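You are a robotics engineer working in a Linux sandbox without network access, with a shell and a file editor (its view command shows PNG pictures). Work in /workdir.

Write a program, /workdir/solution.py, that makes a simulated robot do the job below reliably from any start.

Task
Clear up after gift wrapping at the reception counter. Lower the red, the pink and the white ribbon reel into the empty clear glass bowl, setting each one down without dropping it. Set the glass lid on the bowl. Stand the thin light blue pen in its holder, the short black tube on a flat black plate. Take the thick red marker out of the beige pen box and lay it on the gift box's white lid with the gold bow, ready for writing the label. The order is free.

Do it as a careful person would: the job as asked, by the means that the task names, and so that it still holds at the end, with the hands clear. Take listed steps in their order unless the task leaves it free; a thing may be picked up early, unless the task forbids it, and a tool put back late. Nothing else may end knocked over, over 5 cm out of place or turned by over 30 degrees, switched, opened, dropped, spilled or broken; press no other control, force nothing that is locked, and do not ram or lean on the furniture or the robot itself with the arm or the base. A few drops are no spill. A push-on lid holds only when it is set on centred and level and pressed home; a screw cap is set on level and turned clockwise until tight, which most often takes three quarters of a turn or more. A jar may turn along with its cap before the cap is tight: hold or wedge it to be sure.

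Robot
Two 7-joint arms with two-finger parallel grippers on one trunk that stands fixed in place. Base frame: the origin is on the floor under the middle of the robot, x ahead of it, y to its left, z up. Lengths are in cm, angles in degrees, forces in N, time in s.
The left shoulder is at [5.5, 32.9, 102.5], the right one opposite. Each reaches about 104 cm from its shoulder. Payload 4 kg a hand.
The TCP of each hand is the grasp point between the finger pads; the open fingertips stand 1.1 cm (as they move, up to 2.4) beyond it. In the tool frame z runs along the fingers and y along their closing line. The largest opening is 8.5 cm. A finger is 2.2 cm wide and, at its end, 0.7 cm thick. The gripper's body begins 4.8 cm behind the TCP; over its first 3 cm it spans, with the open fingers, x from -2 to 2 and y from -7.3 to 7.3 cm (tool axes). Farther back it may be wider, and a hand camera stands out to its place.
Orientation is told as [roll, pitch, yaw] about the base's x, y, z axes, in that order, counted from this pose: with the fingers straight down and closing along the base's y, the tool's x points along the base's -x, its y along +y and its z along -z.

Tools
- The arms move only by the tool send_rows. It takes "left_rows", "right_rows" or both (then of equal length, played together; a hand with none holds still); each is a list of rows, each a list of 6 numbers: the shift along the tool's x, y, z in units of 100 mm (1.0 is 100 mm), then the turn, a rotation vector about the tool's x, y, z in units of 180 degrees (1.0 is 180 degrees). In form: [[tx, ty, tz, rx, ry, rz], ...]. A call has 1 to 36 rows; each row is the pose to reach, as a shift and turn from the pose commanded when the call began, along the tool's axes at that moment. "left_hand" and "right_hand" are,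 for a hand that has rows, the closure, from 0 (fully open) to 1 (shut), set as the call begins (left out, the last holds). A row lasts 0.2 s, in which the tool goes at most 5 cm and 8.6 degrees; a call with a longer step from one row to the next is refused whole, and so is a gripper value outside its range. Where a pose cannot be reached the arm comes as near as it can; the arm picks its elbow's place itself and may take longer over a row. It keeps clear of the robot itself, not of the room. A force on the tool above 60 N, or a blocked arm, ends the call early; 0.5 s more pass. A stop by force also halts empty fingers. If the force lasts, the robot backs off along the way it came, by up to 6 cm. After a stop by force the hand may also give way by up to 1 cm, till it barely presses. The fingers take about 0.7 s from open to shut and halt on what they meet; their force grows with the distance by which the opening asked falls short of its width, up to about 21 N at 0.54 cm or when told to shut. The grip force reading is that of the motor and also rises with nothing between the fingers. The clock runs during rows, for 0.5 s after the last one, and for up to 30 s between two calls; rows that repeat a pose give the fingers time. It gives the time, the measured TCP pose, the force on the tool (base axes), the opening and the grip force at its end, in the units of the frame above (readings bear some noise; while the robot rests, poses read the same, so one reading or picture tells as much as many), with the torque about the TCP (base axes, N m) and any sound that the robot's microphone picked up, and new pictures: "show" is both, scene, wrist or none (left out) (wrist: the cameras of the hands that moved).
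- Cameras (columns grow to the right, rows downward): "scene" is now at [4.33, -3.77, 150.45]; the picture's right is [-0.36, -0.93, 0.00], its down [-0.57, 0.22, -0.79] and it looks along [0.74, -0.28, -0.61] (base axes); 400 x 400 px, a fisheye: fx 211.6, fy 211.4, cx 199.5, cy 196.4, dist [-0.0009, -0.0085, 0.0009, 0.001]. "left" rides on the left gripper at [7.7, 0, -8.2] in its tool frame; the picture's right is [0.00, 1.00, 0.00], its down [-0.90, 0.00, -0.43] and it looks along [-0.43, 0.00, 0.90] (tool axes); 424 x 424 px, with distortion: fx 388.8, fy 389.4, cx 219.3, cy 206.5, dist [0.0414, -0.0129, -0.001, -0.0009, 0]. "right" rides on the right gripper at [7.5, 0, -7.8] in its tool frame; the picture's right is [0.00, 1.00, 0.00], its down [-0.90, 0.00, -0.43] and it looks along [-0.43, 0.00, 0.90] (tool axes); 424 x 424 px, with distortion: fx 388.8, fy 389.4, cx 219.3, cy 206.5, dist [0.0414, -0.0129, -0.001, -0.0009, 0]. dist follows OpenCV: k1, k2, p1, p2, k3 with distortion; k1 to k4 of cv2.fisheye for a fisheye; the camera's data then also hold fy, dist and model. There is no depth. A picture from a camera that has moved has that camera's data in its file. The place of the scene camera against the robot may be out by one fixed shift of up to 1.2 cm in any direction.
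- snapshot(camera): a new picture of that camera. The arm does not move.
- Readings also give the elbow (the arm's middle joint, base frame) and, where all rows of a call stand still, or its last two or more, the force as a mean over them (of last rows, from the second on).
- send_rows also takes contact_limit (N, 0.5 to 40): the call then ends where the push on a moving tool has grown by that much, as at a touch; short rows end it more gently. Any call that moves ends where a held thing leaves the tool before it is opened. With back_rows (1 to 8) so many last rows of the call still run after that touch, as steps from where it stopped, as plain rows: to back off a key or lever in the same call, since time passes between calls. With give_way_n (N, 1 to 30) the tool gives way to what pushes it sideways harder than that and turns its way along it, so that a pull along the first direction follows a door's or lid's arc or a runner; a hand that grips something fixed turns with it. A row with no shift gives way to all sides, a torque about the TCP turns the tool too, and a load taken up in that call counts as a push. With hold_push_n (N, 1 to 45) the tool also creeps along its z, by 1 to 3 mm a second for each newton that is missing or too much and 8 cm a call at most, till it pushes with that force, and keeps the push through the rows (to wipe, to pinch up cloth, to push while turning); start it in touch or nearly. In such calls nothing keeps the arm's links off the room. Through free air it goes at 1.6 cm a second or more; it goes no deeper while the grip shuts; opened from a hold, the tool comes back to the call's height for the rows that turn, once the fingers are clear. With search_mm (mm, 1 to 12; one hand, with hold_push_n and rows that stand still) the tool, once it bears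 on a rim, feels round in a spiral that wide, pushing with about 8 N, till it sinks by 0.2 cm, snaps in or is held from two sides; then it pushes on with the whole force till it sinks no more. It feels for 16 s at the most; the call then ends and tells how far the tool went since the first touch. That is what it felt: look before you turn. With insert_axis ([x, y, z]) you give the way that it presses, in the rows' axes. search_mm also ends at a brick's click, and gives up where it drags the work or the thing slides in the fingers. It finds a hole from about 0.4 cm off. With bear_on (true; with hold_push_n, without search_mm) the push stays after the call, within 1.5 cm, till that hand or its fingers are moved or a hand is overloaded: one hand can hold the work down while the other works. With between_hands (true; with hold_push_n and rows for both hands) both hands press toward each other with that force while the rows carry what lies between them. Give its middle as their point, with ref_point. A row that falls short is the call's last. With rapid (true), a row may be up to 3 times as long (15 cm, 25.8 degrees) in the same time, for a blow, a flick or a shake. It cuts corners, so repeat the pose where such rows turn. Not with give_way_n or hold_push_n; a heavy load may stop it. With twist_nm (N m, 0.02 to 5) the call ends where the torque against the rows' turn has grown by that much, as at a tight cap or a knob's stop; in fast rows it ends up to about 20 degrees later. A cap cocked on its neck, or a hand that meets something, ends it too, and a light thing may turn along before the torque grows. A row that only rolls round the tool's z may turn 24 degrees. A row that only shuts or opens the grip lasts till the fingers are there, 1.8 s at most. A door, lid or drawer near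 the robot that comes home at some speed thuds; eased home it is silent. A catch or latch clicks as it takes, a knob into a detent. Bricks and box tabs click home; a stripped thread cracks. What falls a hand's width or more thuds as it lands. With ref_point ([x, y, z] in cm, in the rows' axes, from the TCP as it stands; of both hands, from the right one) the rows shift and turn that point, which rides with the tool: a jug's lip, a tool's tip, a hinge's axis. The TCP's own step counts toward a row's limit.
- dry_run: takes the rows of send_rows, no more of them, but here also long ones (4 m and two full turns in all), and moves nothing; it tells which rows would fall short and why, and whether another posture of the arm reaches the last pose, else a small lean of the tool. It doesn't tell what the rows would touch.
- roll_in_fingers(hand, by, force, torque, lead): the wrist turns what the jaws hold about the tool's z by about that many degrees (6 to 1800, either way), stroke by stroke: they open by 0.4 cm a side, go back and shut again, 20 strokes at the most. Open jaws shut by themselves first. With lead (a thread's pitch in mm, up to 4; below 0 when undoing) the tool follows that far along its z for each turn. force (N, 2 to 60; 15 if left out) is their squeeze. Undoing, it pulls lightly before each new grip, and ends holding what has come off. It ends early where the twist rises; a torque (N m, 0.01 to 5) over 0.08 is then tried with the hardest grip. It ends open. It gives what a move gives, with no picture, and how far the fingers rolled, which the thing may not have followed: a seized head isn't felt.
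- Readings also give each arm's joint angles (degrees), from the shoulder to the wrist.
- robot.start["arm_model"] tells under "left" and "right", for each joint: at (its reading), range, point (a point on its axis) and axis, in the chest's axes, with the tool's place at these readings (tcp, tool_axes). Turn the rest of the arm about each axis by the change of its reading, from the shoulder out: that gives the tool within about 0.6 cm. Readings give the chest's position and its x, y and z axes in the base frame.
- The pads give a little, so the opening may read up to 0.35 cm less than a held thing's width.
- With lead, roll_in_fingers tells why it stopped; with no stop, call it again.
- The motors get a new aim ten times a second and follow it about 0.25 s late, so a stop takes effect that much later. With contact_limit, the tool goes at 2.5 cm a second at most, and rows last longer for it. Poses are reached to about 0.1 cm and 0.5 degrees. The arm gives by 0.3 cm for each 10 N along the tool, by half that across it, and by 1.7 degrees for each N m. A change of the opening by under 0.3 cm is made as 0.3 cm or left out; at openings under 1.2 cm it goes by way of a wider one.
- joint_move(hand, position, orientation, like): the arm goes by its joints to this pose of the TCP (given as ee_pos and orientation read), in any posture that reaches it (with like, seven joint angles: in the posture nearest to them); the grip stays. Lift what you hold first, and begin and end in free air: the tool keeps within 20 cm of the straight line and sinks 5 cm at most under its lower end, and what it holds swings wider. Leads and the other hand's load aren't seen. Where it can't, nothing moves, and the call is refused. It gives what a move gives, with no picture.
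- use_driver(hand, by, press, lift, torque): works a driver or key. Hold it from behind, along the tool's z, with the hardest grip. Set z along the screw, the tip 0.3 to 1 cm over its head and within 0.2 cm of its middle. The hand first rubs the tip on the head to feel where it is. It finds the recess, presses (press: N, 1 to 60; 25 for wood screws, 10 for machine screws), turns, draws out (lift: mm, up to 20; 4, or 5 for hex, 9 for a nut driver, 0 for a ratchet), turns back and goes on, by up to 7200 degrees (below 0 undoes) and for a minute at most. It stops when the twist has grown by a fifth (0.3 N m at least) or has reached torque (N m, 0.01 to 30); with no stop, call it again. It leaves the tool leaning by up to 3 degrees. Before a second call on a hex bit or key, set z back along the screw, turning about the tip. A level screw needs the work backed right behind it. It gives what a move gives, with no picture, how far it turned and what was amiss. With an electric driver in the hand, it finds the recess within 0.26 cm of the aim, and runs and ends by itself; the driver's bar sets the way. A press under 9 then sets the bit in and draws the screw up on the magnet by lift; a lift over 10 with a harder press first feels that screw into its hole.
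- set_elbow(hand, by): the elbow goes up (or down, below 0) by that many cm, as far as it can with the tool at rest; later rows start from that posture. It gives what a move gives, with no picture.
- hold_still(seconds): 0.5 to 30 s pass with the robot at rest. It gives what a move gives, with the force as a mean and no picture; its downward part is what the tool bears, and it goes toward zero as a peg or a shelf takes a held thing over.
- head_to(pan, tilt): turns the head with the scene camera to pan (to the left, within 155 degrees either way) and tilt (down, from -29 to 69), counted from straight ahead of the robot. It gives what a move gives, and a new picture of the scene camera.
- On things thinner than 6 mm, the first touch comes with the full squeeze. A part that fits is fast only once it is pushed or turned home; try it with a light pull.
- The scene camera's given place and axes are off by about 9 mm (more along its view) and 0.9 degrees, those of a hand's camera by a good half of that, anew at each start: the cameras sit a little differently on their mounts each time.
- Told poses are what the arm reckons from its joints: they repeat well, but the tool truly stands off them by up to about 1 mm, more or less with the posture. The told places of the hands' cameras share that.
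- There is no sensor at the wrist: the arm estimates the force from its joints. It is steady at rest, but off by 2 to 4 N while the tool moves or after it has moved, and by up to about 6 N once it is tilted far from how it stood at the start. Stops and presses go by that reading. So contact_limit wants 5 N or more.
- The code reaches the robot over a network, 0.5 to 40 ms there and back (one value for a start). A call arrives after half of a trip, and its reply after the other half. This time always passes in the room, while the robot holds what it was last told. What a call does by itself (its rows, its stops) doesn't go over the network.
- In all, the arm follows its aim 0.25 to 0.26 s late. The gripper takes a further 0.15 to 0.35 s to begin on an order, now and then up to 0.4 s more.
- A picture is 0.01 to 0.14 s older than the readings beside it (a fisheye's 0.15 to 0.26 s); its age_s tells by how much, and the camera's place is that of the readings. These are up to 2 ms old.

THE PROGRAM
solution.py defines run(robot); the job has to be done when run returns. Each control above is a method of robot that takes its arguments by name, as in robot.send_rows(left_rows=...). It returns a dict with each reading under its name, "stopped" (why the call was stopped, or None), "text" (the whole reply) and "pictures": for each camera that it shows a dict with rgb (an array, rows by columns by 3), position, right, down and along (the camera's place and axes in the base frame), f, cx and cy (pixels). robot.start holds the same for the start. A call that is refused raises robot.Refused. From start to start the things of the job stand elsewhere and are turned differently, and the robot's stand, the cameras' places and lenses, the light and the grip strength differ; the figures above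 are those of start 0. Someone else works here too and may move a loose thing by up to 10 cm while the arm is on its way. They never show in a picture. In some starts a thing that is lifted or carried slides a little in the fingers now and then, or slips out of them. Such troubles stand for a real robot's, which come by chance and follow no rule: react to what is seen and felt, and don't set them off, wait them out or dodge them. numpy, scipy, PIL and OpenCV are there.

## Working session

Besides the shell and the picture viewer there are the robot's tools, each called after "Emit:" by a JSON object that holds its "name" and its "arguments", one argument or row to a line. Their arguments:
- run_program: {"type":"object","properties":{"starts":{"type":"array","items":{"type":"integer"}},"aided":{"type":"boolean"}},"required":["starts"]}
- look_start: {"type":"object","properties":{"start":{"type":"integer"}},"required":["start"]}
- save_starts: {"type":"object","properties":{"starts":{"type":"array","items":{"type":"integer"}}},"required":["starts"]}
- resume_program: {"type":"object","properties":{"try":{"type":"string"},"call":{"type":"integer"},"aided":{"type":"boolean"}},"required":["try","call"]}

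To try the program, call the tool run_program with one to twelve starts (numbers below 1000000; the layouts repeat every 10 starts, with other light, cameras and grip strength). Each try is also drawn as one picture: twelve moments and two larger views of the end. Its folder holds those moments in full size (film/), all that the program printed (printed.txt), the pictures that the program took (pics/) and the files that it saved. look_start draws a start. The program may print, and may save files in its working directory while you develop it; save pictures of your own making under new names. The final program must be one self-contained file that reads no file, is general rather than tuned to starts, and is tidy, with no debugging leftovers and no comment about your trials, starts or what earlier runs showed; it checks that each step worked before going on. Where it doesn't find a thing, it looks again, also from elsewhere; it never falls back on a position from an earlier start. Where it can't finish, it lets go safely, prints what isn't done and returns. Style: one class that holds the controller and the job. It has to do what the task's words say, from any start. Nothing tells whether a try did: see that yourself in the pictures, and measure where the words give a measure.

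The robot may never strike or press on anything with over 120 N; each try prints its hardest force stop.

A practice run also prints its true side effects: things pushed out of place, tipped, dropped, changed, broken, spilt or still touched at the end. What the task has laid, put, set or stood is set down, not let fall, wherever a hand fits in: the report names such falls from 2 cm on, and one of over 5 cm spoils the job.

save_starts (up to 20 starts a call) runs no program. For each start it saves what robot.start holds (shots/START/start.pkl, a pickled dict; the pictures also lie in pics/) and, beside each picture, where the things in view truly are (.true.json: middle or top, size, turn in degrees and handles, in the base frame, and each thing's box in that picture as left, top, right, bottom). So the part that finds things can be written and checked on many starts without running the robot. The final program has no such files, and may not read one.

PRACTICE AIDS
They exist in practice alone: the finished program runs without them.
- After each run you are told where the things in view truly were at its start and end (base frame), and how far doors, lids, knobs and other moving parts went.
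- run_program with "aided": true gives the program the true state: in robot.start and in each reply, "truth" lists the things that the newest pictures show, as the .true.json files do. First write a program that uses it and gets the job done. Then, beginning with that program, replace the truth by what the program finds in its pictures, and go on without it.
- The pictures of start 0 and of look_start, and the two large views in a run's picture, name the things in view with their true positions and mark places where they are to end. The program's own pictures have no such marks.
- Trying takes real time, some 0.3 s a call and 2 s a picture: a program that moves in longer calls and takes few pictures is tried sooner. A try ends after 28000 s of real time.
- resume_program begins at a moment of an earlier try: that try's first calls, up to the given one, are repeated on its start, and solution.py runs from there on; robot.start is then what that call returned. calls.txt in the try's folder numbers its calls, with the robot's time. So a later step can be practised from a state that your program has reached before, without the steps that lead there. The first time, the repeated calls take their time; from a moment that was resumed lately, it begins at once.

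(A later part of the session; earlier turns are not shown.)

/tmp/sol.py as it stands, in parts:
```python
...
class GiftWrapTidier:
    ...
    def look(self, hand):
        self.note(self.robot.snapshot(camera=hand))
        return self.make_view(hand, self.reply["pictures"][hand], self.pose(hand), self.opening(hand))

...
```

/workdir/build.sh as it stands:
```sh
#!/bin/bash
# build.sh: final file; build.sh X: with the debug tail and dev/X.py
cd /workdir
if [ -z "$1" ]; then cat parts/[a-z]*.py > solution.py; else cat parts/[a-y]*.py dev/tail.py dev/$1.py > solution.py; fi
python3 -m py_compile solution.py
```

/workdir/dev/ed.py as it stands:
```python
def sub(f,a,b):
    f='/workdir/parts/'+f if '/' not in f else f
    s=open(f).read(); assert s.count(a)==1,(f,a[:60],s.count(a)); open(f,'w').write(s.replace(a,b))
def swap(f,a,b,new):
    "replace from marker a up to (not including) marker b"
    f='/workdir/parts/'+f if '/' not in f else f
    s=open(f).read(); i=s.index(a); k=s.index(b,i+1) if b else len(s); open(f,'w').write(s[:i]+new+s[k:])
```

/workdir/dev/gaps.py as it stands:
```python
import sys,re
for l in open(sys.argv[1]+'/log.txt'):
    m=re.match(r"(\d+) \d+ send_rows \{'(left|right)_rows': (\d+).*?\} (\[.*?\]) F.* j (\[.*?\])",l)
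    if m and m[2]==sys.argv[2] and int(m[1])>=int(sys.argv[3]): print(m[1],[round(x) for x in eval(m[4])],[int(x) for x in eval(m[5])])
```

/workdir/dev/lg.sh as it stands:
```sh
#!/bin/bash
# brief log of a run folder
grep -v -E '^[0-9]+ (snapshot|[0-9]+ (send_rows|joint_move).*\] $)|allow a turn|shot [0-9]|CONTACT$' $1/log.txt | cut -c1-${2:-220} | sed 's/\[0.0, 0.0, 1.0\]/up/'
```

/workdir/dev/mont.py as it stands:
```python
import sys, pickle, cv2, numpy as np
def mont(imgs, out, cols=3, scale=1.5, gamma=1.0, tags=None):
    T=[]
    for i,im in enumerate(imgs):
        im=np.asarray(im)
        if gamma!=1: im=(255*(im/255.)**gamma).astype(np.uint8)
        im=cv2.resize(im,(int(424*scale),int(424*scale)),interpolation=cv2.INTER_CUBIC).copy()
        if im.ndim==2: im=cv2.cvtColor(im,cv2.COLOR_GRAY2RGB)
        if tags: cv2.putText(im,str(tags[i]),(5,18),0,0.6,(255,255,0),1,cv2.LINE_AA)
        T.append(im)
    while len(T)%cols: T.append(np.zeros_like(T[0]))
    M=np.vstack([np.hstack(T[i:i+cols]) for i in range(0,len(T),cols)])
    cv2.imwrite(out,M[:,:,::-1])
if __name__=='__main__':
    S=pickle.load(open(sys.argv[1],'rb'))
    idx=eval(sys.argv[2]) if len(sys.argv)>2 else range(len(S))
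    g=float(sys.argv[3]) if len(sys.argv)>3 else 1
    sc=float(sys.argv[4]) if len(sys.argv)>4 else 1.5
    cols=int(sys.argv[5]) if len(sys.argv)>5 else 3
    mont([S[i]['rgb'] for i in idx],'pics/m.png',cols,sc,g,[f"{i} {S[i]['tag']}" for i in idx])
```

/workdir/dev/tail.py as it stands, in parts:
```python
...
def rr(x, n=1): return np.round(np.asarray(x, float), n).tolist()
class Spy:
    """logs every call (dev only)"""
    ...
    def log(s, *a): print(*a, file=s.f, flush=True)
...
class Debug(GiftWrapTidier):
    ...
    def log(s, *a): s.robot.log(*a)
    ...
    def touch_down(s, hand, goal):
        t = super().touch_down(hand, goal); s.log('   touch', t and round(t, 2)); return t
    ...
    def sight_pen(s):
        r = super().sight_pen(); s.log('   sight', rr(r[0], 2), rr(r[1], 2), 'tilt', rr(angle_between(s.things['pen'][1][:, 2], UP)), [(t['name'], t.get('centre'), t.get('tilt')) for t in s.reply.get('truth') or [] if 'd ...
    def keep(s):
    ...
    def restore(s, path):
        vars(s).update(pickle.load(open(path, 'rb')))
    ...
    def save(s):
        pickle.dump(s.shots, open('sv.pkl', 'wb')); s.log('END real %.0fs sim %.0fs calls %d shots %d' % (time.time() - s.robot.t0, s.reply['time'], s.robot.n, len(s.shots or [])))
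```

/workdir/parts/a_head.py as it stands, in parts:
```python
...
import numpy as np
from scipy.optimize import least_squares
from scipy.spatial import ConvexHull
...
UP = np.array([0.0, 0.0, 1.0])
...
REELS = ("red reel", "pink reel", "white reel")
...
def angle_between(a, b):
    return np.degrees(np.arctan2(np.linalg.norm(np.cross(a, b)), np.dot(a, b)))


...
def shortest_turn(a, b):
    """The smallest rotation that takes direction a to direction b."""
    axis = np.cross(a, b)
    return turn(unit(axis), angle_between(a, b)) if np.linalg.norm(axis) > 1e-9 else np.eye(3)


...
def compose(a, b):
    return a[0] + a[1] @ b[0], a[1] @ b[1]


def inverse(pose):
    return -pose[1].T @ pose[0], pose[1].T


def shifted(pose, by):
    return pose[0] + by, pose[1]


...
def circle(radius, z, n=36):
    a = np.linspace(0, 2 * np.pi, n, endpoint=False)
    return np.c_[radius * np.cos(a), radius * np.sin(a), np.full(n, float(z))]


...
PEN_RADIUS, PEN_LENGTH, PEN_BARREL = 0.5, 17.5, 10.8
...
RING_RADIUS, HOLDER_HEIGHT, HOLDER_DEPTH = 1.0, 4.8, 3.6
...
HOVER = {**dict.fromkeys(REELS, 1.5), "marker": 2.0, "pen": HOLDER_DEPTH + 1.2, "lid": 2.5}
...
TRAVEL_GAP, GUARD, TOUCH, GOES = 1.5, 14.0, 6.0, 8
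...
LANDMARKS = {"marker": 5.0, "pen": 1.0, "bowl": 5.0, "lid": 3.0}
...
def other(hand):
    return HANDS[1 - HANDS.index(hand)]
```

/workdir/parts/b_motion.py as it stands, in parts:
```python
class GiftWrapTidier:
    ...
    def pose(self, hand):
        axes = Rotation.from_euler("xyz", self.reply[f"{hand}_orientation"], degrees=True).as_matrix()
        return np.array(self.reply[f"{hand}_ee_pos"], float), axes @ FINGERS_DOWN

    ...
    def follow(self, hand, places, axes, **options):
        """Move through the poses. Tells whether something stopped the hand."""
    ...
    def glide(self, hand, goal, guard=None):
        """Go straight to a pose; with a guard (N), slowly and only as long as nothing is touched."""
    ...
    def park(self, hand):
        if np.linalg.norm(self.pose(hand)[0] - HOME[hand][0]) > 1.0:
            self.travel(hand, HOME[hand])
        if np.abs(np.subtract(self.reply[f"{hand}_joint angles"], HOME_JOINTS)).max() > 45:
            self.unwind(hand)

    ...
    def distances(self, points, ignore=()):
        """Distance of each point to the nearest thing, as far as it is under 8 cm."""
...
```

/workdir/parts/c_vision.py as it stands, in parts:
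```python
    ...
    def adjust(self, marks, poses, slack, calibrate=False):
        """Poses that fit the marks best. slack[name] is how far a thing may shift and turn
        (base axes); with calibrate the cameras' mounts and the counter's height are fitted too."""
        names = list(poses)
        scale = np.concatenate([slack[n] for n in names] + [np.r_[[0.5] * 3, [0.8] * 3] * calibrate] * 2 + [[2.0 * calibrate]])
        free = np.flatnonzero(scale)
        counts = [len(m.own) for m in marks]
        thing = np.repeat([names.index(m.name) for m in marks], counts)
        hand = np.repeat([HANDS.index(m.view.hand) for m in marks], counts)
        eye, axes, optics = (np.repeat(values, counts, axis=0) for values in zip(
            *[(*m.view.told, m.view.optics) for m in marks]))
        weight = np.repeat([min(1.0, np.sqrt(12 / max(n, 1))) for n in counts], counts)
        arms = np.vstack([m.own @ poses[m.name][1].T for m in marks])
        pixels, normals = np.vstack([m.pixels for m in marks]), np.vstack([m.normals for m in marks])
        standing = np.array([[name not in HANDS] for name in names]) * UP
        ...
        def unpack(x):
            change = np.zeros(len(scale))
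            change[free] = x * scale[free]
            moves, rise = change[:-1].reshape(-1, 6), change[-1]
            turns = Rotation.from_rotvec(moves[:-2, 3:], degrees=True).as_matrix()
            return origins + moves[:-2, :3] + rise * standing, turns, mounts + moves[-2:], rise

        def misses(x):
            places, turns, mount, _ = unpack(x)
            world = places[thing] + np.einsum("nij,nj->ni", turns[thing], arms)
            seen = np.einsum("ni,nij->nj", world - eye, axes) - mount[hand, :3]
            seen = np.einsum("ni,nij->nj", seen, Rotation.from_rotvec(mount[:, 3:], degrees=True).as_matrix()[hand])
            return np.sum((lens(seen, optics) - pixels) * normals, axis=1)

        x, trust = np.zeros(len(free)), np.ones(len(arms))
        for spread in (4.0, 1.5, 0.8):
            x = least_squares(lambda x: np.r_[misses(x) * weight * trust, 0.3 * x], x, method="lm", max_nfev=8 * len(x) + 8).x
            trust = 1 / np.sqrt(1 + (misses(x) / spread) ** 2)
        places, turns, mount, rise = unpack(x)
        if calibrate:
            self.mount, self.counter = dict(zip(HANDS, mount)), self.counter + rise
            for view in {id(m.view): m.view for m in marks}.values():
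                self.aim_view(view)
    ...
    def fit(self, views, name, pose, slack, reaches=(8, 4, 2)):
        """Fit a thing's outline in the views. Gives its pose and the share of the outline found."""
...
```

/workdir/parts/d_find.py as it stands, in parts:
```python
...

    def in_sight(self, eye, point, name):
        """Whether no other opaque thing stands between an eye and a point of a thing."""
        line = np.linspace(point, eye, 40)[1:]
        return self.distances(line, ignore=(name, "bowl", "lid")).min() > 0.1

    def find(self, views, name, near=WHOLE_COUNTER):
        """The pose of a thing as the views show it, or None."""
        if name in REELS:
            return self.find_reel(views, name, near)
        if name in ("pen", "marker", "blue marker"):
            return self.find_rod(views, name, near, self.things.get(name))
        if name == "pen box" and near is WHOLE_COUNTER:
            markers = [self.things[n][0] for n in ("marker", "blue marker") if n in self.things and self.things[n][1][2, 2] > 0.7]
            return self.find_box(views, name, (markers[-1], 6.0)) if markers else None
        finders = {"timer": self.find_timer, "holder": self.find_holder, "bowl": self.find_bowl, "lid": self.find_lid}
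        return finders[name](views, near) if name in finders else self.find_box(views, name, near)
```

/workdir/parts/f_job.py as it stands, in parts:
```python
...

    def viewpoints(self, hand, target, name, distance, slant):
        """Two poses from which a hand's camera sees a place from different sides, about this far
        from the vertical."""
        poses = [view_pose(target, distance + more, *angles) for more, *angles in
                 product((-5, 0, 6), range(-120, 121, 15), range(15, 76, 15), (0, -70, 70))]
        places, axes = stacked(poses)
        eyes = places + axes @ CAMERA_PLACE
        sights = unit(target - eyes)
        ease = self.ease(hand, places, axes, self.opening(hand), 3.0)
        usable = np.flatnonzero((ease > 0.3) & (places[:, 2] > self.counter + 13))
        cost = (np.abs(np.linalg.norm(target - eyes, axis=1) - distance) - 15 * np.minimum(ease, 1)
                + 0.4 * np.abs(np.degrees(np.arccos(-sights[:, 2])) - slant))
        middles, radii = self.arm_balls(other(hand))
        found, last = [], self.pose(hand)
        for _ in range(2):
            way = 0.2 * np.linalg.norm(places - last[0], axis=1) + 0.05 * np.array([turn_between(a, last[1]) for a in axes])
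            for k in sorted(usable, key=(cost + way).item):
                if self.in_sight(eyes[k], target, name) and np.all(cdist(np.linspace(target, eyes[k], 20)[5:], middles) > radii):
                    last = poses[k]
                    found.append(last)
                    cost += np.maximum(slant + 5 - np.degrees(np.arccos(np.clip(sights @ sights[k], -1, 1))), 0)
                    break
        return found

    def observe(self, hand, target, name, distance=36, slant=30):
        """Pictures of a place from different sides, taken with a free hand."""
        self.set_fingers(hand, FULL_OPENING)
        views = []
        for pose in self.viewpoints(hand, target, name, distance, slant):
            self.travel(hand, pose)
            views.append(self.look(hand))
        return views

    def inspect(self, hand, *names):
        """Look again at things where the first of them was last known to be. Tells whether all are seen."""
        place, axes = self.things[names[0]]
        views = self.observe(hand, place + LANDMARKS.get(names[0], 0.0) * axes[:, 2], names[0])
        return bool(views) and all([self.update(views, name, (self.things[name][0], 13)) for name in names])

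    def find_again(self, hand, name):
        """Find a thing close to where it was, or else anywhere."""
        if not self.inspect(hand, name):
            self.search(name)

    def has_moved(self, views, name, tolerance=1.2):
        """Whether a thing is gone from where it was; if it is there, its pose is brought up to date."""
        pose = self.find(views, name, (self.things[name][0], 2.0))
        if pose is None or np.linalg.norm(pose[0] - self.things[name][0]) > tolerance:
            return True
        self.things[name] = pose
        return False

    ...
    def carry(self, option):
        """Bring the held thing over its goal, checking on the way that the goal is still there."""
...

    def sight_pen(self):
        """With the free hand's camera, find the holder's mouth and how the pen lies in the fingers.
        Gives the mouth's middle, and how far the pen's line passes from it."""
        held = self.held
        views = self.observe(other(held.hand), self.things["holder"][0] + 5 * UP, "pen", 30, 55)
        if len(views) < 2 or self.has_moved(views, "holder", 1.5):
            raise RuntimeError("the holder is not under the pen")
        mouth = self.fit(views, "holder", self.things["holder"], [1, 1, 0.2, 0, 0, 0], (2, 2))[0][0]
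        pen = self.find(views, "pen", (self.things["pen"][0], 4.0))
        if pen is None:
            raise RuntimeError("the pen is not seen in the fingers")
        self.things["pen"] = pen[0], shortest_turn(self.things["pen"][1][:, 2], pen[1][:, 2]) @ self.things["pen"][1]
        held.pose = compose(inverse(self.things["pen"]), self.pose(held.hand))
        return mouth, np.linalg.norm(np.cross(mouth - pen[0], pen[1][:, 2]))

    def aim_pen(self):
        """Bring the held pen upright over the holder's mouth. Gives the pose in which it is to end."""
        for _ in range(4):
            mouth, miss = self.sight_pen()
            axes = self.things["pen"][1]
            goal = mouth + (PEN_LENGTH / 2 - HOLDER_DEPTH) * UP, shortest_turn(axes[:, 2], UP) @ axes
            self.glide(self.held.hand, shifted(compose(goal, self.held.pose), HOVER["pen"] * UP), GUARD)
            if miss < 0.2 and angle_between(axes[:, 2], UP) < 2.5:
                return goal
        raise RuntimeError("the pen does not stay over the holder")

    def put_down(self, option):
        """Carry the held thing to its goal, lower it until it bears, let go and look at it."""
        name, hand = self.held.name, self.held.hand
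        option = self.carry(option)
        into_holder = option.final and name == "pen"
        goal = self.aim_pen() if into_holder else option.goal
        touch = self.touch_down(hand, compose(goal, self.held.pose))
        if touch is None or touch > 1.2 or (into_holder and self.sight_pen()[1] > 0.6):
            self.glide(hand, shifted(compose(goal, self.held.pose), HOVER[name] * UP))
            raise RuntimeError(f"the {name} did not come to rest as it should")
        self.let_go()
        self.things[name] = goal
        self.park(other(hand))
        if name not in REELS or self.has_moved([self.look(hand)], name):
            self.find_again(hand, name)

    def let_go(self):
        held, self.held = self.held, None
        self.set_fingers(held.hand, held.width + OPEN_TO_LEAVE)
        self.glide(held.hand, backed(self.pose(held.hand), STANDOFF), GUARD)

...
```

View /workdir/pics/m.png

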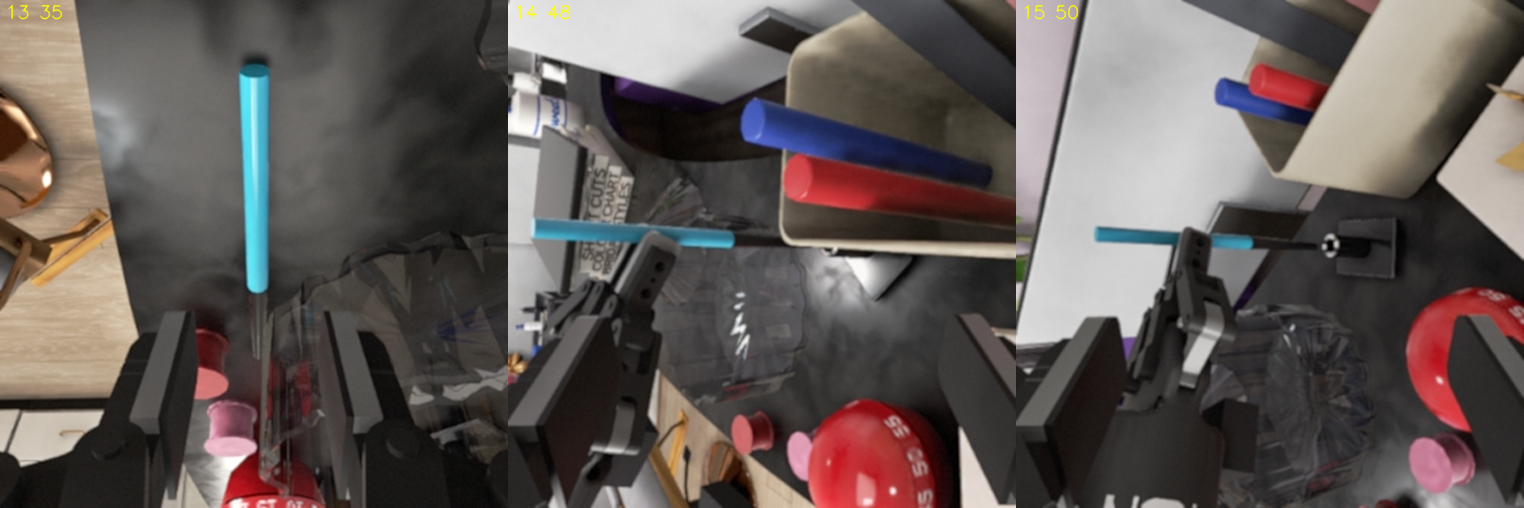

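```bash
cd /workdir; python3 - <<'EOF'
import sys; sys.path.insert(0,'dev')
from ed import *
swap('d_find.py','    def in_sight','    def find(self','''    def in_sight(self, eye, point, name, margin=0.1):
        """Whether the line from a point of a thing to an eye keeps clear of the other opaque things."""
        line = np.linspace(point, eye, 40)[1:]
        needed = np.minimum(margin, 0.12 * np.linalg.norm(line - point, axis=1))
        return np.all(self.distances(line, ignore=(name, "bowl", "lid")) > needed)

''')
sub('f_job.py','''    def viewpoints(self, hand, target, name, distance, slant):
        """Two poses from which a hand's camera sees a place from different sides, about this far
        from the vertical."""
''','''    def viewpoints(self, hand, points, name, distance, slant):
        """Two poses from which a hand's camera sees points at a thing from different sides,
        slanting about this far from the vertical."""
        target = np.mean(points, axis=0)
''')
sub('f_job.py','''                if self.in_sight(eyes[k], target, name) and np.all(cdist(np.linspace(target, eyes[k], 20)[5:], middles) > radii):
''','''                if all(self.in_sight(eyes[k], point, name, 1.5)
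                       and np.all(cdist(np.linspace(point, eyes[k], 20)[4:], middles) > radii) for point in points):
''')
sub('f_job.py','''    def observe(self, hand, target, name, distance=36, slant=30):
        """Pictures of a place from''','''    def observe(self, hand, points, name, distance=36, slant=30):
        """Pictures of points at a thing from''')
sub('f_job.py','self.viewpoints(hand, target, name, distance, slant)','self.viewpoints(hand, points, name, distance, slant)')
sub('f_job.py','self.observe(hand, place + LANDMARKS.get(names[0], 0.0) * axes[:, 2], names[0])','self.observe(hand, [place + LANDMARKS.get(names[0], 0.0) * axes[:, 2]], names[0])')
sub('f_job.py','self.things["holder"][0] + 5 * UP, "pen", 30, 55)','self.things["holder"][0] + np.outer([0.1, 8], UP), "pen", 30, 50)')
EOF
cat > dev/res.sh <<'EOF'
#!/bin/bash
# res.sh STATEFILE 'python statements using j'
cd /workdir
cat > dev/_res.py <<EOT
def run(robot):
    j = Debug(Spy(robot)); j.restore('/workdir/$1')
    try:
        $2
    except Exception:
        j.log(traceback.format_exc())
    j.save()
EOT
./build.sh _res
EOF
chmod +x dev/res.sh; ls runs/009_start20; dev/res.sh runs/009_start20/state_32.pkl "j.bring('pen'); j.bring('lid')"; sed -n '31,34p' runs/009_start20/calls.txt | cut -c1-100
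```

```text
calls.txt
film
film.png
log.txt
pics
printed.txt
solution.py
state_32.pkl
sv.pkl
31 67.6 s snapshot
32 73.2 s send_rows
33 85.9 s send_rows
34 90.6 s send_rows
```

Emit:
{"name": "resume_program", "arguments": {
  "try": "009_start20",
  "call": 32,
  "aided": true
}}

```text
start 20: the program ran to its end; ended at 128 s after 28 calls; force stops 0; side effects: deskpen is still touched; picture: runs/010_start20/film.png
truly, at the start (base frame, cm): ribbon spool middle [54.5, -13.0, 101.3], turned -90.0 degrees; crystal bowl middle [67.0, -11.6, 103.8], turned -90.0 degrees; ribbon spool middle [56.0, -22.0, 101.3], turned -90.0 degrees; ribbon spool middle [70.9, 23.8, 101.3], turned 5.0 degrees; crystal lid middle [73.0, 9.0, 105.0], turned -90.0 degrees; desk pen middle [58.0, -4.8, 100.5], turned 0.0 degrees; penstand top [73.3, -26.2, 101.2], turned -134.0 degrees; gift box lid middle [63.5, -46.4, 105.7], turned -85.0 degrees; ball timer top middle [59.0, -31.2, 105.8], turned to 0.0 degrees (shut 0.0, open 330.0); red ball timer middle [59.0, -31.2, 102.0], turned -90.0 degrees; magazine middle [78.0, 40.5, 109.0], turned -15.0 degrees; appointment folder middle [79.0, 40.5, 110.2], turned -16.0 degrees; magazine middle [79.0, 42.5, 108.3], turned -24.0 degrees; magazine middle [80.0, 44.5, 107.6], turned -15.0 degrees
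truly, at the end (base frame, cm): ribbon spool middle [54.5, -13.0, 101.3], turned -90.0 degrees; crystal bowl middle [67.0, -11.6, 103.8], turned -90.0 degrees; ribbon spool middle [56.0, -22.0, 101.3], turned -90.0 degrees; ribbon spool middle [70.9, 23.8, 101.3], turned 5.0 degrees; crystal lid middle [73.0, 9.0, 105.0], turned -90.0 degrees; desk pen middle [73.3, -25.9, 114.7], turned -105.0 degrees; penstand top [73.3, -26.2, 101.2], turned -134.0 degrees; marker pen middle [75.5, -37.3, 108.6], turned -90.0 degrees; gift box lid middle [63.5, -46.4, 105.7], turned -85.0 degrees; ball timer top middle [59.0, -31.2, 105.8], turned to 0.0 degrees (shut 0.0, open 330.0); marker pen middle [78.0, -34.8, 108.9], turned -90.0 degrees; red ball timer middle [59.0, -31.2, 102.0], turned -90.0 degrees; chocolate gift box middle [63.5, -46.4, 102.5], turned -85.0 degrees; desk pen stand middle [73.3, -26.2, 102.4], turned -134.0 degrees; long emery board middle [82.6, -38.8, 113.7], turned -90.0 degrees; pen box middle [78.0, -39.3, 106.7], turned -90.0 degrees
truly, parts that move: ball timer top turns from 0 (shut) to 330 (open) degrees: 0 at the start, 0 to 0 on the way, 0 at the end
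pen: the pen did not come to rest as it should
```

```bash
cd /workdir; dev/lg.sh runs/010_start20 170 | sed -n '/STATE/,$p' | grep -v -E '^    |^  File'; tail -22 runs/010_start20/log.txt | grep -E '^[0-9]+ [0-9]' | cut -c1-170; python3 dev/mont.py runs/010_start20/sv.pkl '[1,2]' 0.8 1.5 3
```

```text
STATE 0
PLAN pen left final (az-90 t20 s180) -> (az-15 t70 s-0) [73.3, -26.1, 110.0] e 1.21 1.37 1s
   find pen 1 ([57.93, -4.96, 100.62], [-0.0, 1.0, 0.0]) [1.0, 10.5]
   touch -0.42
   grip 1.01
   find holder 2 ([73.28, -26.22, 104.92], up) [0.89, 0.92]
   find pen 2 ([73.14, -26.19, 114.93], [0.0, 0.02, 1.0]) [1.0, 13.09]
   sight [73.31, -26.16, 104.86] 0.32 tilt 1.2 [('desk pen', [73.2, -26.0, 115.0], 180), ('desk pen stand', [73.3, -26.2, 102.4], 0)]
   find holder 2 ([73.27, -26.24, 104.92], up) [0.86, 0.88]
   find pen 2 ([73.35, -26.12, 114.81], [0.0, -0.0, 1.0]) [0.0, 14.5]
   sight [73.37, -26.03, 104.75] 0.08 tilt 0.1 [('desk pen', [73.4, -26.0, 114.9], 179), ('desk pen stand', [73.3, -26.2, 102.4], 0)]
   touch 3.58
Traceback (most recent call last):
RuntimeError: the pen did not come to rest as it should

END real 118s sim 128s calls 28 shots 5
25 124 send_rows {'left_rows': 2, 'contact_limit': 14.0} [71.32, -25.43, 117.85] F [1.0, 2.3, 1.1] op 1.01 j [54.0, 49.0, -0.0, 44.0, 63.0, 42.0, -70.0] 
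26 126 send_rows {'left_rows': 32, 'contact_limit': 6.0} [71.09, -25.48, 116.65] F [0.4, 1.2, 0.0] op 1.01 j [54.0, 49.0, 1.0, 46.0, 64.0, 41.0, -73.0] stopped in row 7 (
27 127 send_rows {'left_rows': 29, 'contact_limit': 6.0} [71.37, -25.44, 116.68] F [1.0, 1.2, 0.7] op 1.01 j [54.0, 49.0, 1.0, 45.0, 64.0, 41.0, -72.0] stopped in row 4 (
28 128 send_rows {'left_rows': 2} [71.3, -25.46, 117.81] F [1.0, 1.0, 0.0] op 1.01 j [54.0, 50.0, -1.0, 42.0, 62.0, 43.0, -68.0] 
```

View /workdir/pics/m.png

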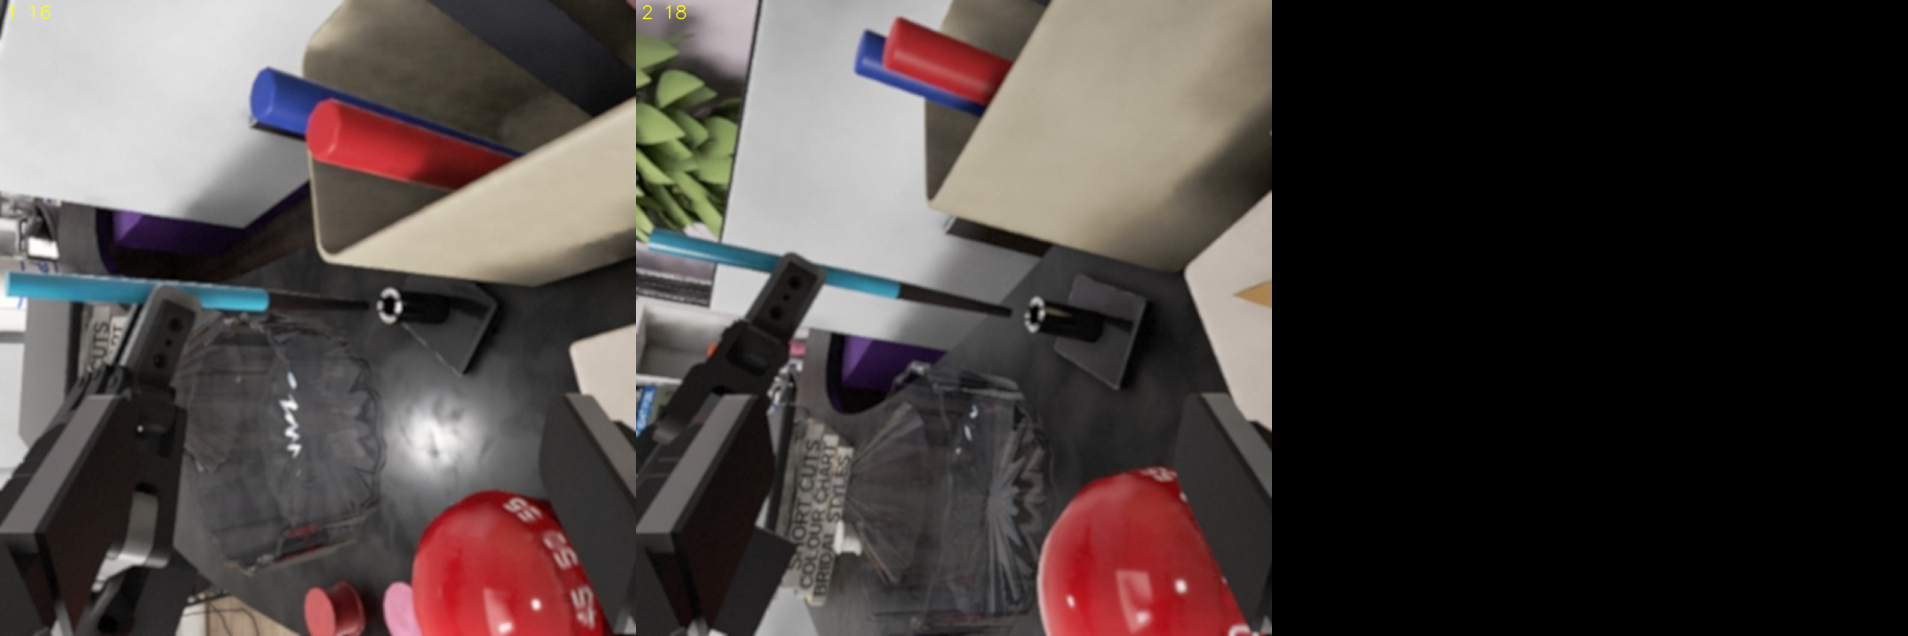

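```bash
cd /workdir; cat > dev/probe4.py <<'EOF'
def run(robot):
    j = Debug(Spy(robot)); j.restore('/workdir/runs/009_start20/state_32.pkl')
    try:
        h = 'left'; P, R = j.pose(h)
        def truth():
            j.look('right'); T = {t['name']: t for t in j.reply['truth']}
            return T['desk pen']['centre'], T['desk pen']['tilt'], T['desk pen stand']['centre']
        j.log('T', rr(P, 2), truth())
        base = P + [0.0, -0.3, -0.6]
        for d in [(0, 0), (0.12, 0), (0.24, 0), (0.36, 0), (-0.12, 0), (-0.24, 0), (-0.36, 0), (0, 0.12), (0, 0.24), (0, -0.12), (0, -0.24), (0, -0.36)]:
            g = base + [*d, 0]
            j.glide(h, (g + 0.5 * UP, R)); j.glide(h, (g, R)); a = j.pose(h)[0]
            hs = np.arange(0.1, 1.7, 0.1)
            st = j.follow(h, a - np.outer(hs, UP), np.tile(j.pose(h)[1], (len(hs), 1, 1)), contact_limit=6)
            j.log('PECK', d, rr(a - base, 2), rr(j.pose(h)[0] - base, 2), st, j.reply['left_wrist_force'], truth())
            j.glide(h, shifted(j.pose(h), (g[2] + 0.5 - j.pose(h)[0][2]) * UP))
    except Exception:
        j.log(traceback.format_exc())
    j.save()
EOF
./build.sh probe4; tail -2 runs/010_start20/calls.txt
```

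```text
59 127.1 s send_rows
60 128.1 s send_rows
```

Emit:
{"name": "resume_program", "arguments": {
  "try": "010_start20",
  "call": 60,
  "aided": true
}}

```text
start 20: the program ran to its end; ended at 204 s after 61 calls; force stops 0; side effects: deskpen is still touched; picture: runs/011_start20/film.png
truly, at the start (base frame, cm): ribbon spool middle [54.5, -13.0, 101.3], turned -90.0 degrees; crystal bowl middle [67.0, -11.6, 103.8], turned -90.0 degrees; ribbon spool middle [56.0, -22.0, 101.3], turned -90.0 degrees; ribbon spool middle [70.9, 23.8, 101.3], turned 5.0 degrees; crystal lid middle [73.0, 9.0, 105.0], turned -90.0 degrees; desk pen middle [58.0, -4.8, 100.5], turned 0.0 degrees; penstand top [73.3, -26.2, 101.2], turned -134.0 degrees; gift box lid middle [63.5, -46.4, 105.7], turned -85.0 degrees; ball timer top middle [59.0, -31.2, 105.8], turned to 0.0 degrees (shut 0.0, open 330.0); red ball timer middle [59.0, -31.2, 102.0], turned -90.0 degrees; magazine middle [78.0, 40.5, 109.0], turned -15.0 degrees; appointment folder middle [79.0, 40.5, 110.2], turned -16.0 degrees; magazine middle [79.0, 42.5, 108.3], turned -24.0 degrees; magazine middle [80.0, 44.5, 107.6], turned -15.0 degrees
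truly, at the end (base frame, cm): ribbon spool middle [54.5, -13.0, 101.3], turned -90.0 degrees; crystal bowl middle [67.0, -11.6, 103.8], turned -90.0 degrees; ribbon spool middle [56.0, -22.0, 101.3], turned -90.0 degrees; ribbon spool middle [70.9, 23.8, 101.3], turned 5.0 degrees; crystal lid middle [73.0, 9.0, 105.0], turned -90.0 degrees; desk pen middle [73.4, -26.5, 114.5], turned -106.0 degrees; penstand top [73.3, -26.2, 101.2], turned -134.0 degrees; marker pen middle [75.5, -37.3, 108.6], turned -90.0 degrees; gift box lid middle [63.5, -46.4, 105.7], turned -85.0 degrees; ball timer top middle [59.0, -31.2, 105.8], turned to 0.0 degrees (shut 0.0, open 330.0); marker pen middle [78.0, -34.8, 108.9], turned -90.0 degrees; red ball timer middle [59.0, -31.2, 102.0], turned -90.0 degrees; chocolate gift box middle [63.5, -46.4, 102.5], turned -85.0 degrees; desk pen stand middle [73.3, -26.2, 102.4], turned -134.0 degrees; long emery board middle [82.6, -38.8, 113.7], turned -90.0 degrees; pen box middle [78.0, -39.3, 106.7], turned -90.0 degrees
truly, parts that move: ball timer top turns from 0 (shut) to 330 (open) degrees: 0 at the start, 0 to 0 on the way, 0 at the end
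```

```bash
cd /workdir; grep -E '^(T|PECK|Trace|Runt)' runs/011_start20/log.txt
```

```text
T [71.28, -25.45, 117.8] ([73.3, -25.9, 114.7], 178, [73.3, -26.2, 102.4])
PECK (0, 0) [0.04, -0.04, 0.04] [0.11, 0.05, -1.6] False [0.4, 1.1, -0.3] ([73.4, -26.2, 112.5], 178, [73.3, -26.2, 102.4])
PECK (0.12, 0) [0.16, 0.01, -0.02] [0.1, 0.06, -0.56] True [1.8, 1.4, -0.7] ([73.5, -26.1, 113.5], 178, [73.3, -26.2, 102.4])
PECK (0.24, 0) [0.2, 0.01, 0.01] [0.21, -0.01, -1.56] False [-0.1, 2.3, -0.2] ([73.5, -26.2, 112.5], 178, [73.3, -26.2, 102.4])
PECK (0.36, 0) [0.36, -0.03, -0.03] [0.3, -0.01, -0.54] True [0.5, 0.8, -0.4] ([73.6, -26.2, 113.6], 178, [73.3, -26.2, 102.4])
PECK (-0.12, 0) [-0.16, -0.03, 0.04] [-0.18, 0.06, -0.54] True [1.1, 0.6, 0.3] ([73.2, -26.1, 113.5], 178, [73.3, -26.2, 102.4])
PECK (-0.24, 0) [-0.22, 0.05, -0.05] [-0.22, 0.03, -0.56] True [0.9, 1.2, 0.9] ([73.1, -26.2, 113.5], 178, [73.3, -26.2, 102.4])
PECK (-0.36, 0) [-0.31, 0.08, 0.11] [-0.4, 0.13, -0.56] True [0.5, 0.3, 1.1] ([72.9, -26.1, 113.5], 179, [73.3, -26.2, 102.4])
PECK (0, 0.12) [-0.04, 0.11, 0.1] [-0.06, 0.13, -0.55] True [1.4, 1.5, 1.0] ([73.3, -26.1, 113.5], 178, [73.3, -26.2, 102.4])
PECK (0, 0.24) [-0.02, 0.19, -0.12] [-0.13, 0.3, -0.56] True [1.0, -1.0, -0.4] ([73.3, -25.9, 113.5], 179, [73.3, -26.2, 102.4])
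PECK (0, -0.12) [0.02, -0.1, -0.07] [0.02, -0.15, -1.65] False [0.0, 1.0, -1.7] ([73.4, -26.3, 112.4], 178, [73.3, -26.2, 102.4])
PECK (0, -0.24) [-0.01, -0.21, -0.02] [0.02, -0.22, -1.66] False [0.0, 0.8, -0.1] ([73.3, -26.4, 112.4], 178, [73.3, -26.2, 102.4])
PECK (0, -0.36) [0.09, -0.38, 0.04] [0.03, -0.4, -1.55] False [1.3, 1.0, -0.5] ([73.4, -26.6, 112.5], 178, [73.3, -26.2, 102.4])
```

```bash
cd /workdir; python3 - <<'EOF'
import sys; sys.path.insert(0,'dev')
from ed import *
sub('a_head.py','from scipy.optimize','from scipy.linalg import block_diag\nfrom scipy.optimize')
sub('c_vision.py','''        """Poses that fit the marks best. slack[name] is how far a thing may shift and turn
        (base axes); with calibrate the cameras' mounts and the counter's height are fitted too."""
        names = list(poses)
        scale = np.concatenate([slack[n] for n in names] + [np.r_[[0.5] * 3, [0.8] * 3] * calibrate] * 2 + [[2.0 * calibrate]])
        free = np.flatnonzero(scale)
''','''        """Poses that fit the marks best. slack[name] is how far a thing may shift and turn, along
        the base axes or a matrix's columns. With calibrate, the cameras' mounts and the counter's
        height are fitted too."""
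        names = list(poses)
        play = [slack[n] for n in names] + [np.repeat([0.5, 0.8], 3) * calibrate] * 2 + [[2.0 * calibrate]]
        moves = block_diag(*(np.diag(p) if np.ndim(p) == 1 else p for p in play))
        moves = moves[:, moves.any(axis=0)]
''')
sub('c_vision.py','''            change = np.zeros(len(scale))
            change[free] = x * scale[free]
            moves, rise = change[:-1].reshape(-1, 6), change[-1]
            turns = Rotation.from_rotvec(moves[:-2, 3:], degrees=True).as_matrix()
            return origins + moves[:-2, :3] + rise * standing, turns, mounts + moves[-2:], rise
''','''            change, rise = (moves[:-1] @ x).reshape(-1, 6), moves[-1] @ x
            turns = Rotation.from_rotvec(change[:-2, 3:], degrees=True).as_matrix()
            return origins + change[:-2, :3] + rise * standing, turns, mounts + change[-2:], rise
''')
sub('c_vision.py','x, trust = np.zeros(len(free)), np.ones(len(arms))','x, trust = np.zeros(moves.shape[1]), np.ones(len(arms))')
swap('f_job.py','    def sight_pen','    def let_go','''    def sight_pen(self):
        """With the free hand's camera, find how the pen lies between the fingers. Gives the views."""
        held = self.held
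        views = self.observe(other(held.hand), self.things["holder"][0] + np.outer([0.1, 8], UP), "pen", 30, 50)
        pen = self.find(views, "pen", (self.things["pen"][0], 4.0))
        if pen is None:
            raise RuntimeError("the pen is not seen in the fingers")
        tool = self.pose(held.hand)
        flat = tool[1] @ np.diag([1, 0, 1]) @ tool[1].T
        axes = self.things["pen"][1]
        pen = tool[0] + flat @ (pen[0] - tool[0]), shortest_turn(axes[:, 2], flat @ pen[1][:, 2]) @ axes
        self.things["pen"] = self.fit(views, "pen", pen, block_diag(flat, 4 * (np.eye(3) - flat)), (5, 2))[0]
        held.pose = compose(inverse(self.things["pen"]), tool)
        return views

    def pen_miss(self):
        """How far the pen's line passes from the middle of the holder's mouth."""
        place, axes = self.things["pen"]
        return np.linalg.norm(np.cross(self.things["holder"][0] - place, axes[:, 2]))

    def aim_pen(self):
        """Bring the held pen upright over the holder. Gives the pose in which it is to end."""
        for _ in range(4):
            if self.has_moved(self.sight_pen(), "holder", 1.5):
                raise RuntimeError("the holder is not under the pen")
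            axes, miss = self.things["pen"][1], self.pen_miss()
            goal = self.things["holder"][0] + (PEN_LENGTH / 2 - HOLDER_DEPTH) * UP, shortest_turn(axes[:, 2], UP) @ axes
            self.glide(self.held.hand, shifted(compose(goal, self.held.pose), HOVER["pen"] * UP), GUARD)
            if miss < 0.6 and angle_between(axes[:, 2], UP) < 4.0:
                return goal
        raise RuntimeError("the pen does not stay over the holder")

    def start_pen(self):
        """Feel with the pen's tip round the aim until it enters the holder. Gives the pose to end in."""
        hand, aim = self.held.hand, self.aim_pen()
        for offset in np.r_[np.zeros((1, 3)), circle(0.33, 0, 6), circle(0.65, 0, 10)]:
            at_mouth = shifted(compose(aim, self.held.pose), offset + HOLDER_DEPTH * UP)
            self.glide(hand, shifted(at_mouth, 0.8 * UP), GUARD)
            touch = self.touch_down(hand, at_mouth)
            if touch is None or touch < -1.0:
                return shifted(aim, offset)
            self.glide(hand, shifted(self.pose(hand), 1.0 * UP))
        raise RuntimeError("the pen's tip does not find the holder's mouth")

    def put_down(self, option):
        """Carry the held thing to its goal, lower it until it bears, let go and look at it."""
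        name, hand = self.held.name, self.held.hand
        option = self.carry(option)
        into_holder = option.final and name == "pen"
        goal = self.start_pen() if into_holder else option.goal
        touch = self.touch_down(hand, compose(goal, self.held.pose))
        if touch is None or touch > 1.2 or (into_holder and self.sight_pen() and self.pen_miss() > 1.0):
            self.glide(hand, shifted(self.pose(hand), (HOVER[name] - (touch or -2.0)) * UP))
            raise RuntimeError(f"the {name} did not come to rest as it should")
        self.let_go()
        self.things[name] = goal
        self.park(other(hand))
        if name not in REELS or self.has_moved([self.look(hand)], name):
            self.find_again(hand, name)

''')
sub('/workdir/dev/tail.py',"rr(r[0], 2), rr(r[1], 2), 'tilt'","rr(s.things['pen'][0], 2), rr(s.pen_miss(), 2), 'tilt'")
EOF
dev/res.sh runs/009_start20/state_32.pkl "j.bring('pen'); j.bring('lid')"
```

```text
(no output)
```

Emit:
{"name": "resume_program", "arguments": {
  "try": "009_start20",
  "call": 32,
  "aided": true
}}

```text
start 20: the program ran to its end; ended at 188 s after 52 calls; force stops 0; side effects: none; picture: runs/012_start20/film.png
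truly, at the start (base frame, cm): ribbon spool middle [54.5, -13.0, 101.3], turned -90.0 degrees; crystal bowl middle [67.0, -11.6, 103.8], turned -90.0 degrees; ribbon spool middle [56.0, -22.0, 101.3], turned -90.0 degrees; ribbon spool middle [70.9, 23.8, 101.3], turned 5.0 degrees; crystal lid middle [73.0, 9.0, 105.0], turned -90.0 degrees; desk pen middle [58.0, -4.8, 100.5], turned 0.0 degrees; penstand top [73.3, -26.2, 101.2], turned -134.0 degrees; gift box lid middle [63.5, -46.4, 105.7], turned -85.0 degrees; ball timer top middle [59.0, -31.2, 105.8], turned to 0.0 degrees (shut 0.0, open 330.0); red ball timer middle [59.0, -31.2, 102.0], turned -90.0 degrees; magazine middle [78.0, 40.5, 109.0], turned -15.0 degrees; appointment folder middle [79.0, 40.5, 110.2], turned -16.0 degrees; magazine middle [79.0, 42.5, 108.3], turned -24.0 degrees; magazine middle [80.0, 44.5, 107.6], turned -15.0 degrees
truly, at the end (base frame, cm): ribbon spool middle [54.5, -13.0, 101.3], turned -90.0 degrees; crystal bowl middle [67.0, -11.6, 103.8], turned -90.0 degrees; ribbon spool middle [56.0, -22.0, 101.3], turned -90.0 degrees; ribbon spool middle [70.9, 23.8, 101.3], turned 5.0 degrees; crystal lid middle [66.9, -11.5, 112.5], turned -135.0 degrees; desk pen middle [72.5, -25.7, 109.9], turned -106.0 degrees; penstand top [73.3, -26.2, 101.2], turned -134.0 degrees; gift box lid middle [63.5, -46.4, 105.7], turned -85.0 degrees; ball timer top middle [59.0, -31.2, 105.8], turned to 0.0 degrees (shut 0.0, open 330.0); red ball timer middle [59.0, -31.2, 102.0], turned -90.0 degrees; chocolate gift box middle [63.5, -46.4, 102.5], turned -85.0 degrees; desk pen stand middle [73.3, -26.2, 102.4], turned -134.0 degrees; marker pen middle [78.0, -34.8, 108.9],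 turned -90.0 degrees; long emery board middle [82.6, -38.8, 113.7], turned -90.0 degrees; pen box middle [78.0, -39.3, 106.7], turned -90.0 degrees
truly, parts that move: ball timer top turns from 0 (shut) to 330 (open) degrees: 0 at the start, 0 to 0 on the way, 0 at the end
```

```bash
cd /workdir; dev/lg.sh runs/012_start20 170 | sed -n '/STATE/,$p' | grep -v -E '^    |^  File'
```

```text
STATE 0
PLAN pen left final (az-90 t20 s180) -> (az-15 t70 s-0) [73.3, -26.1, 110.0] e 1.21 1.37 0s
   find pen 1 ([57.91, -4.96, 100.62], [-0.0, 1.0, 0.0]) [1.0, 10.5]
   touch -0.43
   grip 1.01
   find pen 2 ([73.03, -26.24, 114.91], [0.0, -0.01, 1.0]) [1.0, 13.61]
   sight [73.08, -26.06, 114.87] 0.31 tilt 0.5 [('desk pen', [73.1, -26.0, 115.0], 179), ('desk pen stand', [73.3, -26.2, 102.4], 0)]
   find holder 2 ([73.27, -26.24, 104.92], up) [0.9, 0.9]
   touch None
   touch -0.2
   find pen 2 ([73.31, -26.42, 109.89], [0.02, 0.07, 1.0]) [0.0, 15.53]
   sight [73.31, -26.31, 109.92] 0.1 tilt 0.4 [('desk pen', [73.3, -26.3, 110.0], 180), ('desk pen stand', [73.3, -26.2, 102.4], 0)]
34 149 set_elbow {'hand': 'left', 'by': np.float64(9.105196749367082)} [67.61, -5.26, 125.09] F [0.6, 0.8, -0.7] op 8.53 j [1.0, 35.0, -17.0, 64.0, -67.0, 57.0, 89.0] 
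   elbow 19.9 4.3
   find pen 2 ([72.41, -25.73, 109.84], [-0.11, 0.07, 0.99]) [1.0, 21.0]
STATE 35
PLAN lid left final (az0 t40 s0) -> (az-45 t40 s-0) [66.9, -11.5, 107.6] e 1.30 1.47 1s
   find lid 1 ([73.13, 9.03, 100.12], up) [0.34, 0.06]
   grip 3.04
   touch 0.0
   find lid 2 ([67.06, -11.58, 107.62], up) [0.11, 0.1, 0.34, 0.14]
END real 192s sim 188s calls 52 shots 10
```

View /workdir/runs/012_start20/film.png

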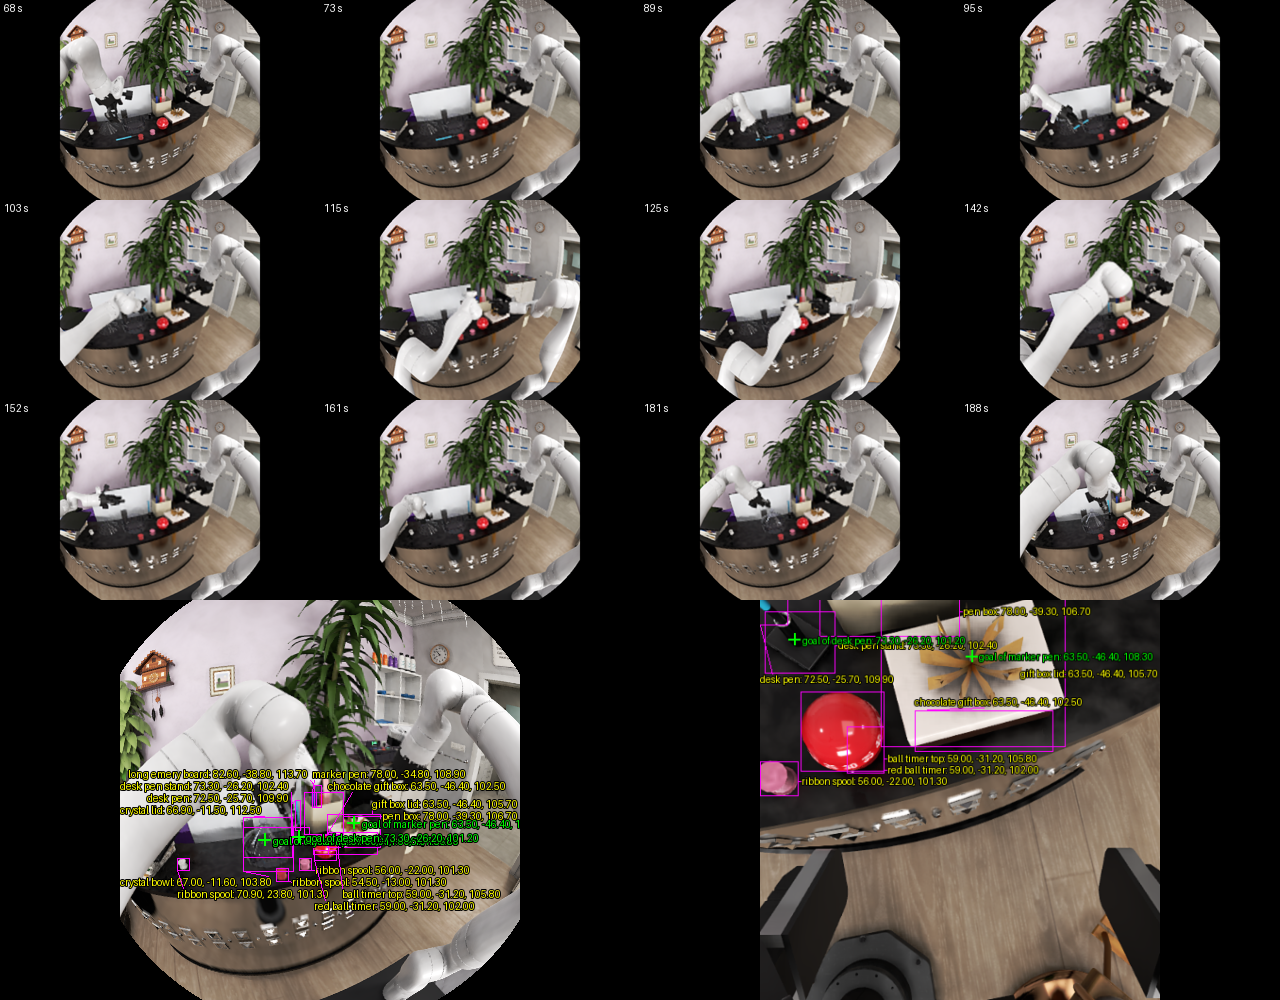

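```bash
cd /workdir; python3 dev/mont.py runs/012_start20/sv.pkl '[5,7,8,9]' 0.8 1.0 4; python3 dev/gaps.py runs/012_start20 left 26 | head -20
```

```text
27 [71, -26, 113] [64, 51, 25, 51, 45, 30, -73]
28 [64, -24, 116] [74, 42, 32, 66, 50, 29, -80]
30 [64, -24, 116] [74, 42, 32, 66, 50, 29, -80]
31 [56, -22, 130] [68, 34, 15, 42, 34, 61, -48]
33 [68, -5, 125] [-19, 53, -78, 62, -2, 40, 57]
36 [68, -5, 125] [1, 35, -18, 64, -66, 57, 89]
37 [67, 9, 115] [52, 25, 36, 72, 0, 50, -24]
39 [70, 9, 112] [48, 29, 35, 72, -2, 46, -22]
40 [72, 9, 109] [45, 32, 33, 71, -4, 43, -21]
41 [72, 9, 109] [45, 32, 33, 71, -4, 43, -20]
42 [72, 9, 111] [45, 32, 33, 68, -4, 46, -20]
43 [70, 9, 119] [68, 25, 54, 87, 14, 21, -39]
44 [66, -11, 119] [36, 35, 7, 44, -14, 62, 16]
45 [66, -11, 117] [36, 35, 7, 49, -15, 58, 17]
46 [66, -11, 117] [36, 35, 7, 49, -15, 58, 17]
47 [63, -7, 123] [35, 28, 6, 50, -14, 64, 16]
48 [63, -7, 123] [35, 28, 6, 50, -14, 64, 16]
49 [55, 1, 130] [26, 2, 2, 87, -31, 37, 36]
51 [50, -15, 130] [59, 26, -5, 42, 34, 79, 26]
```

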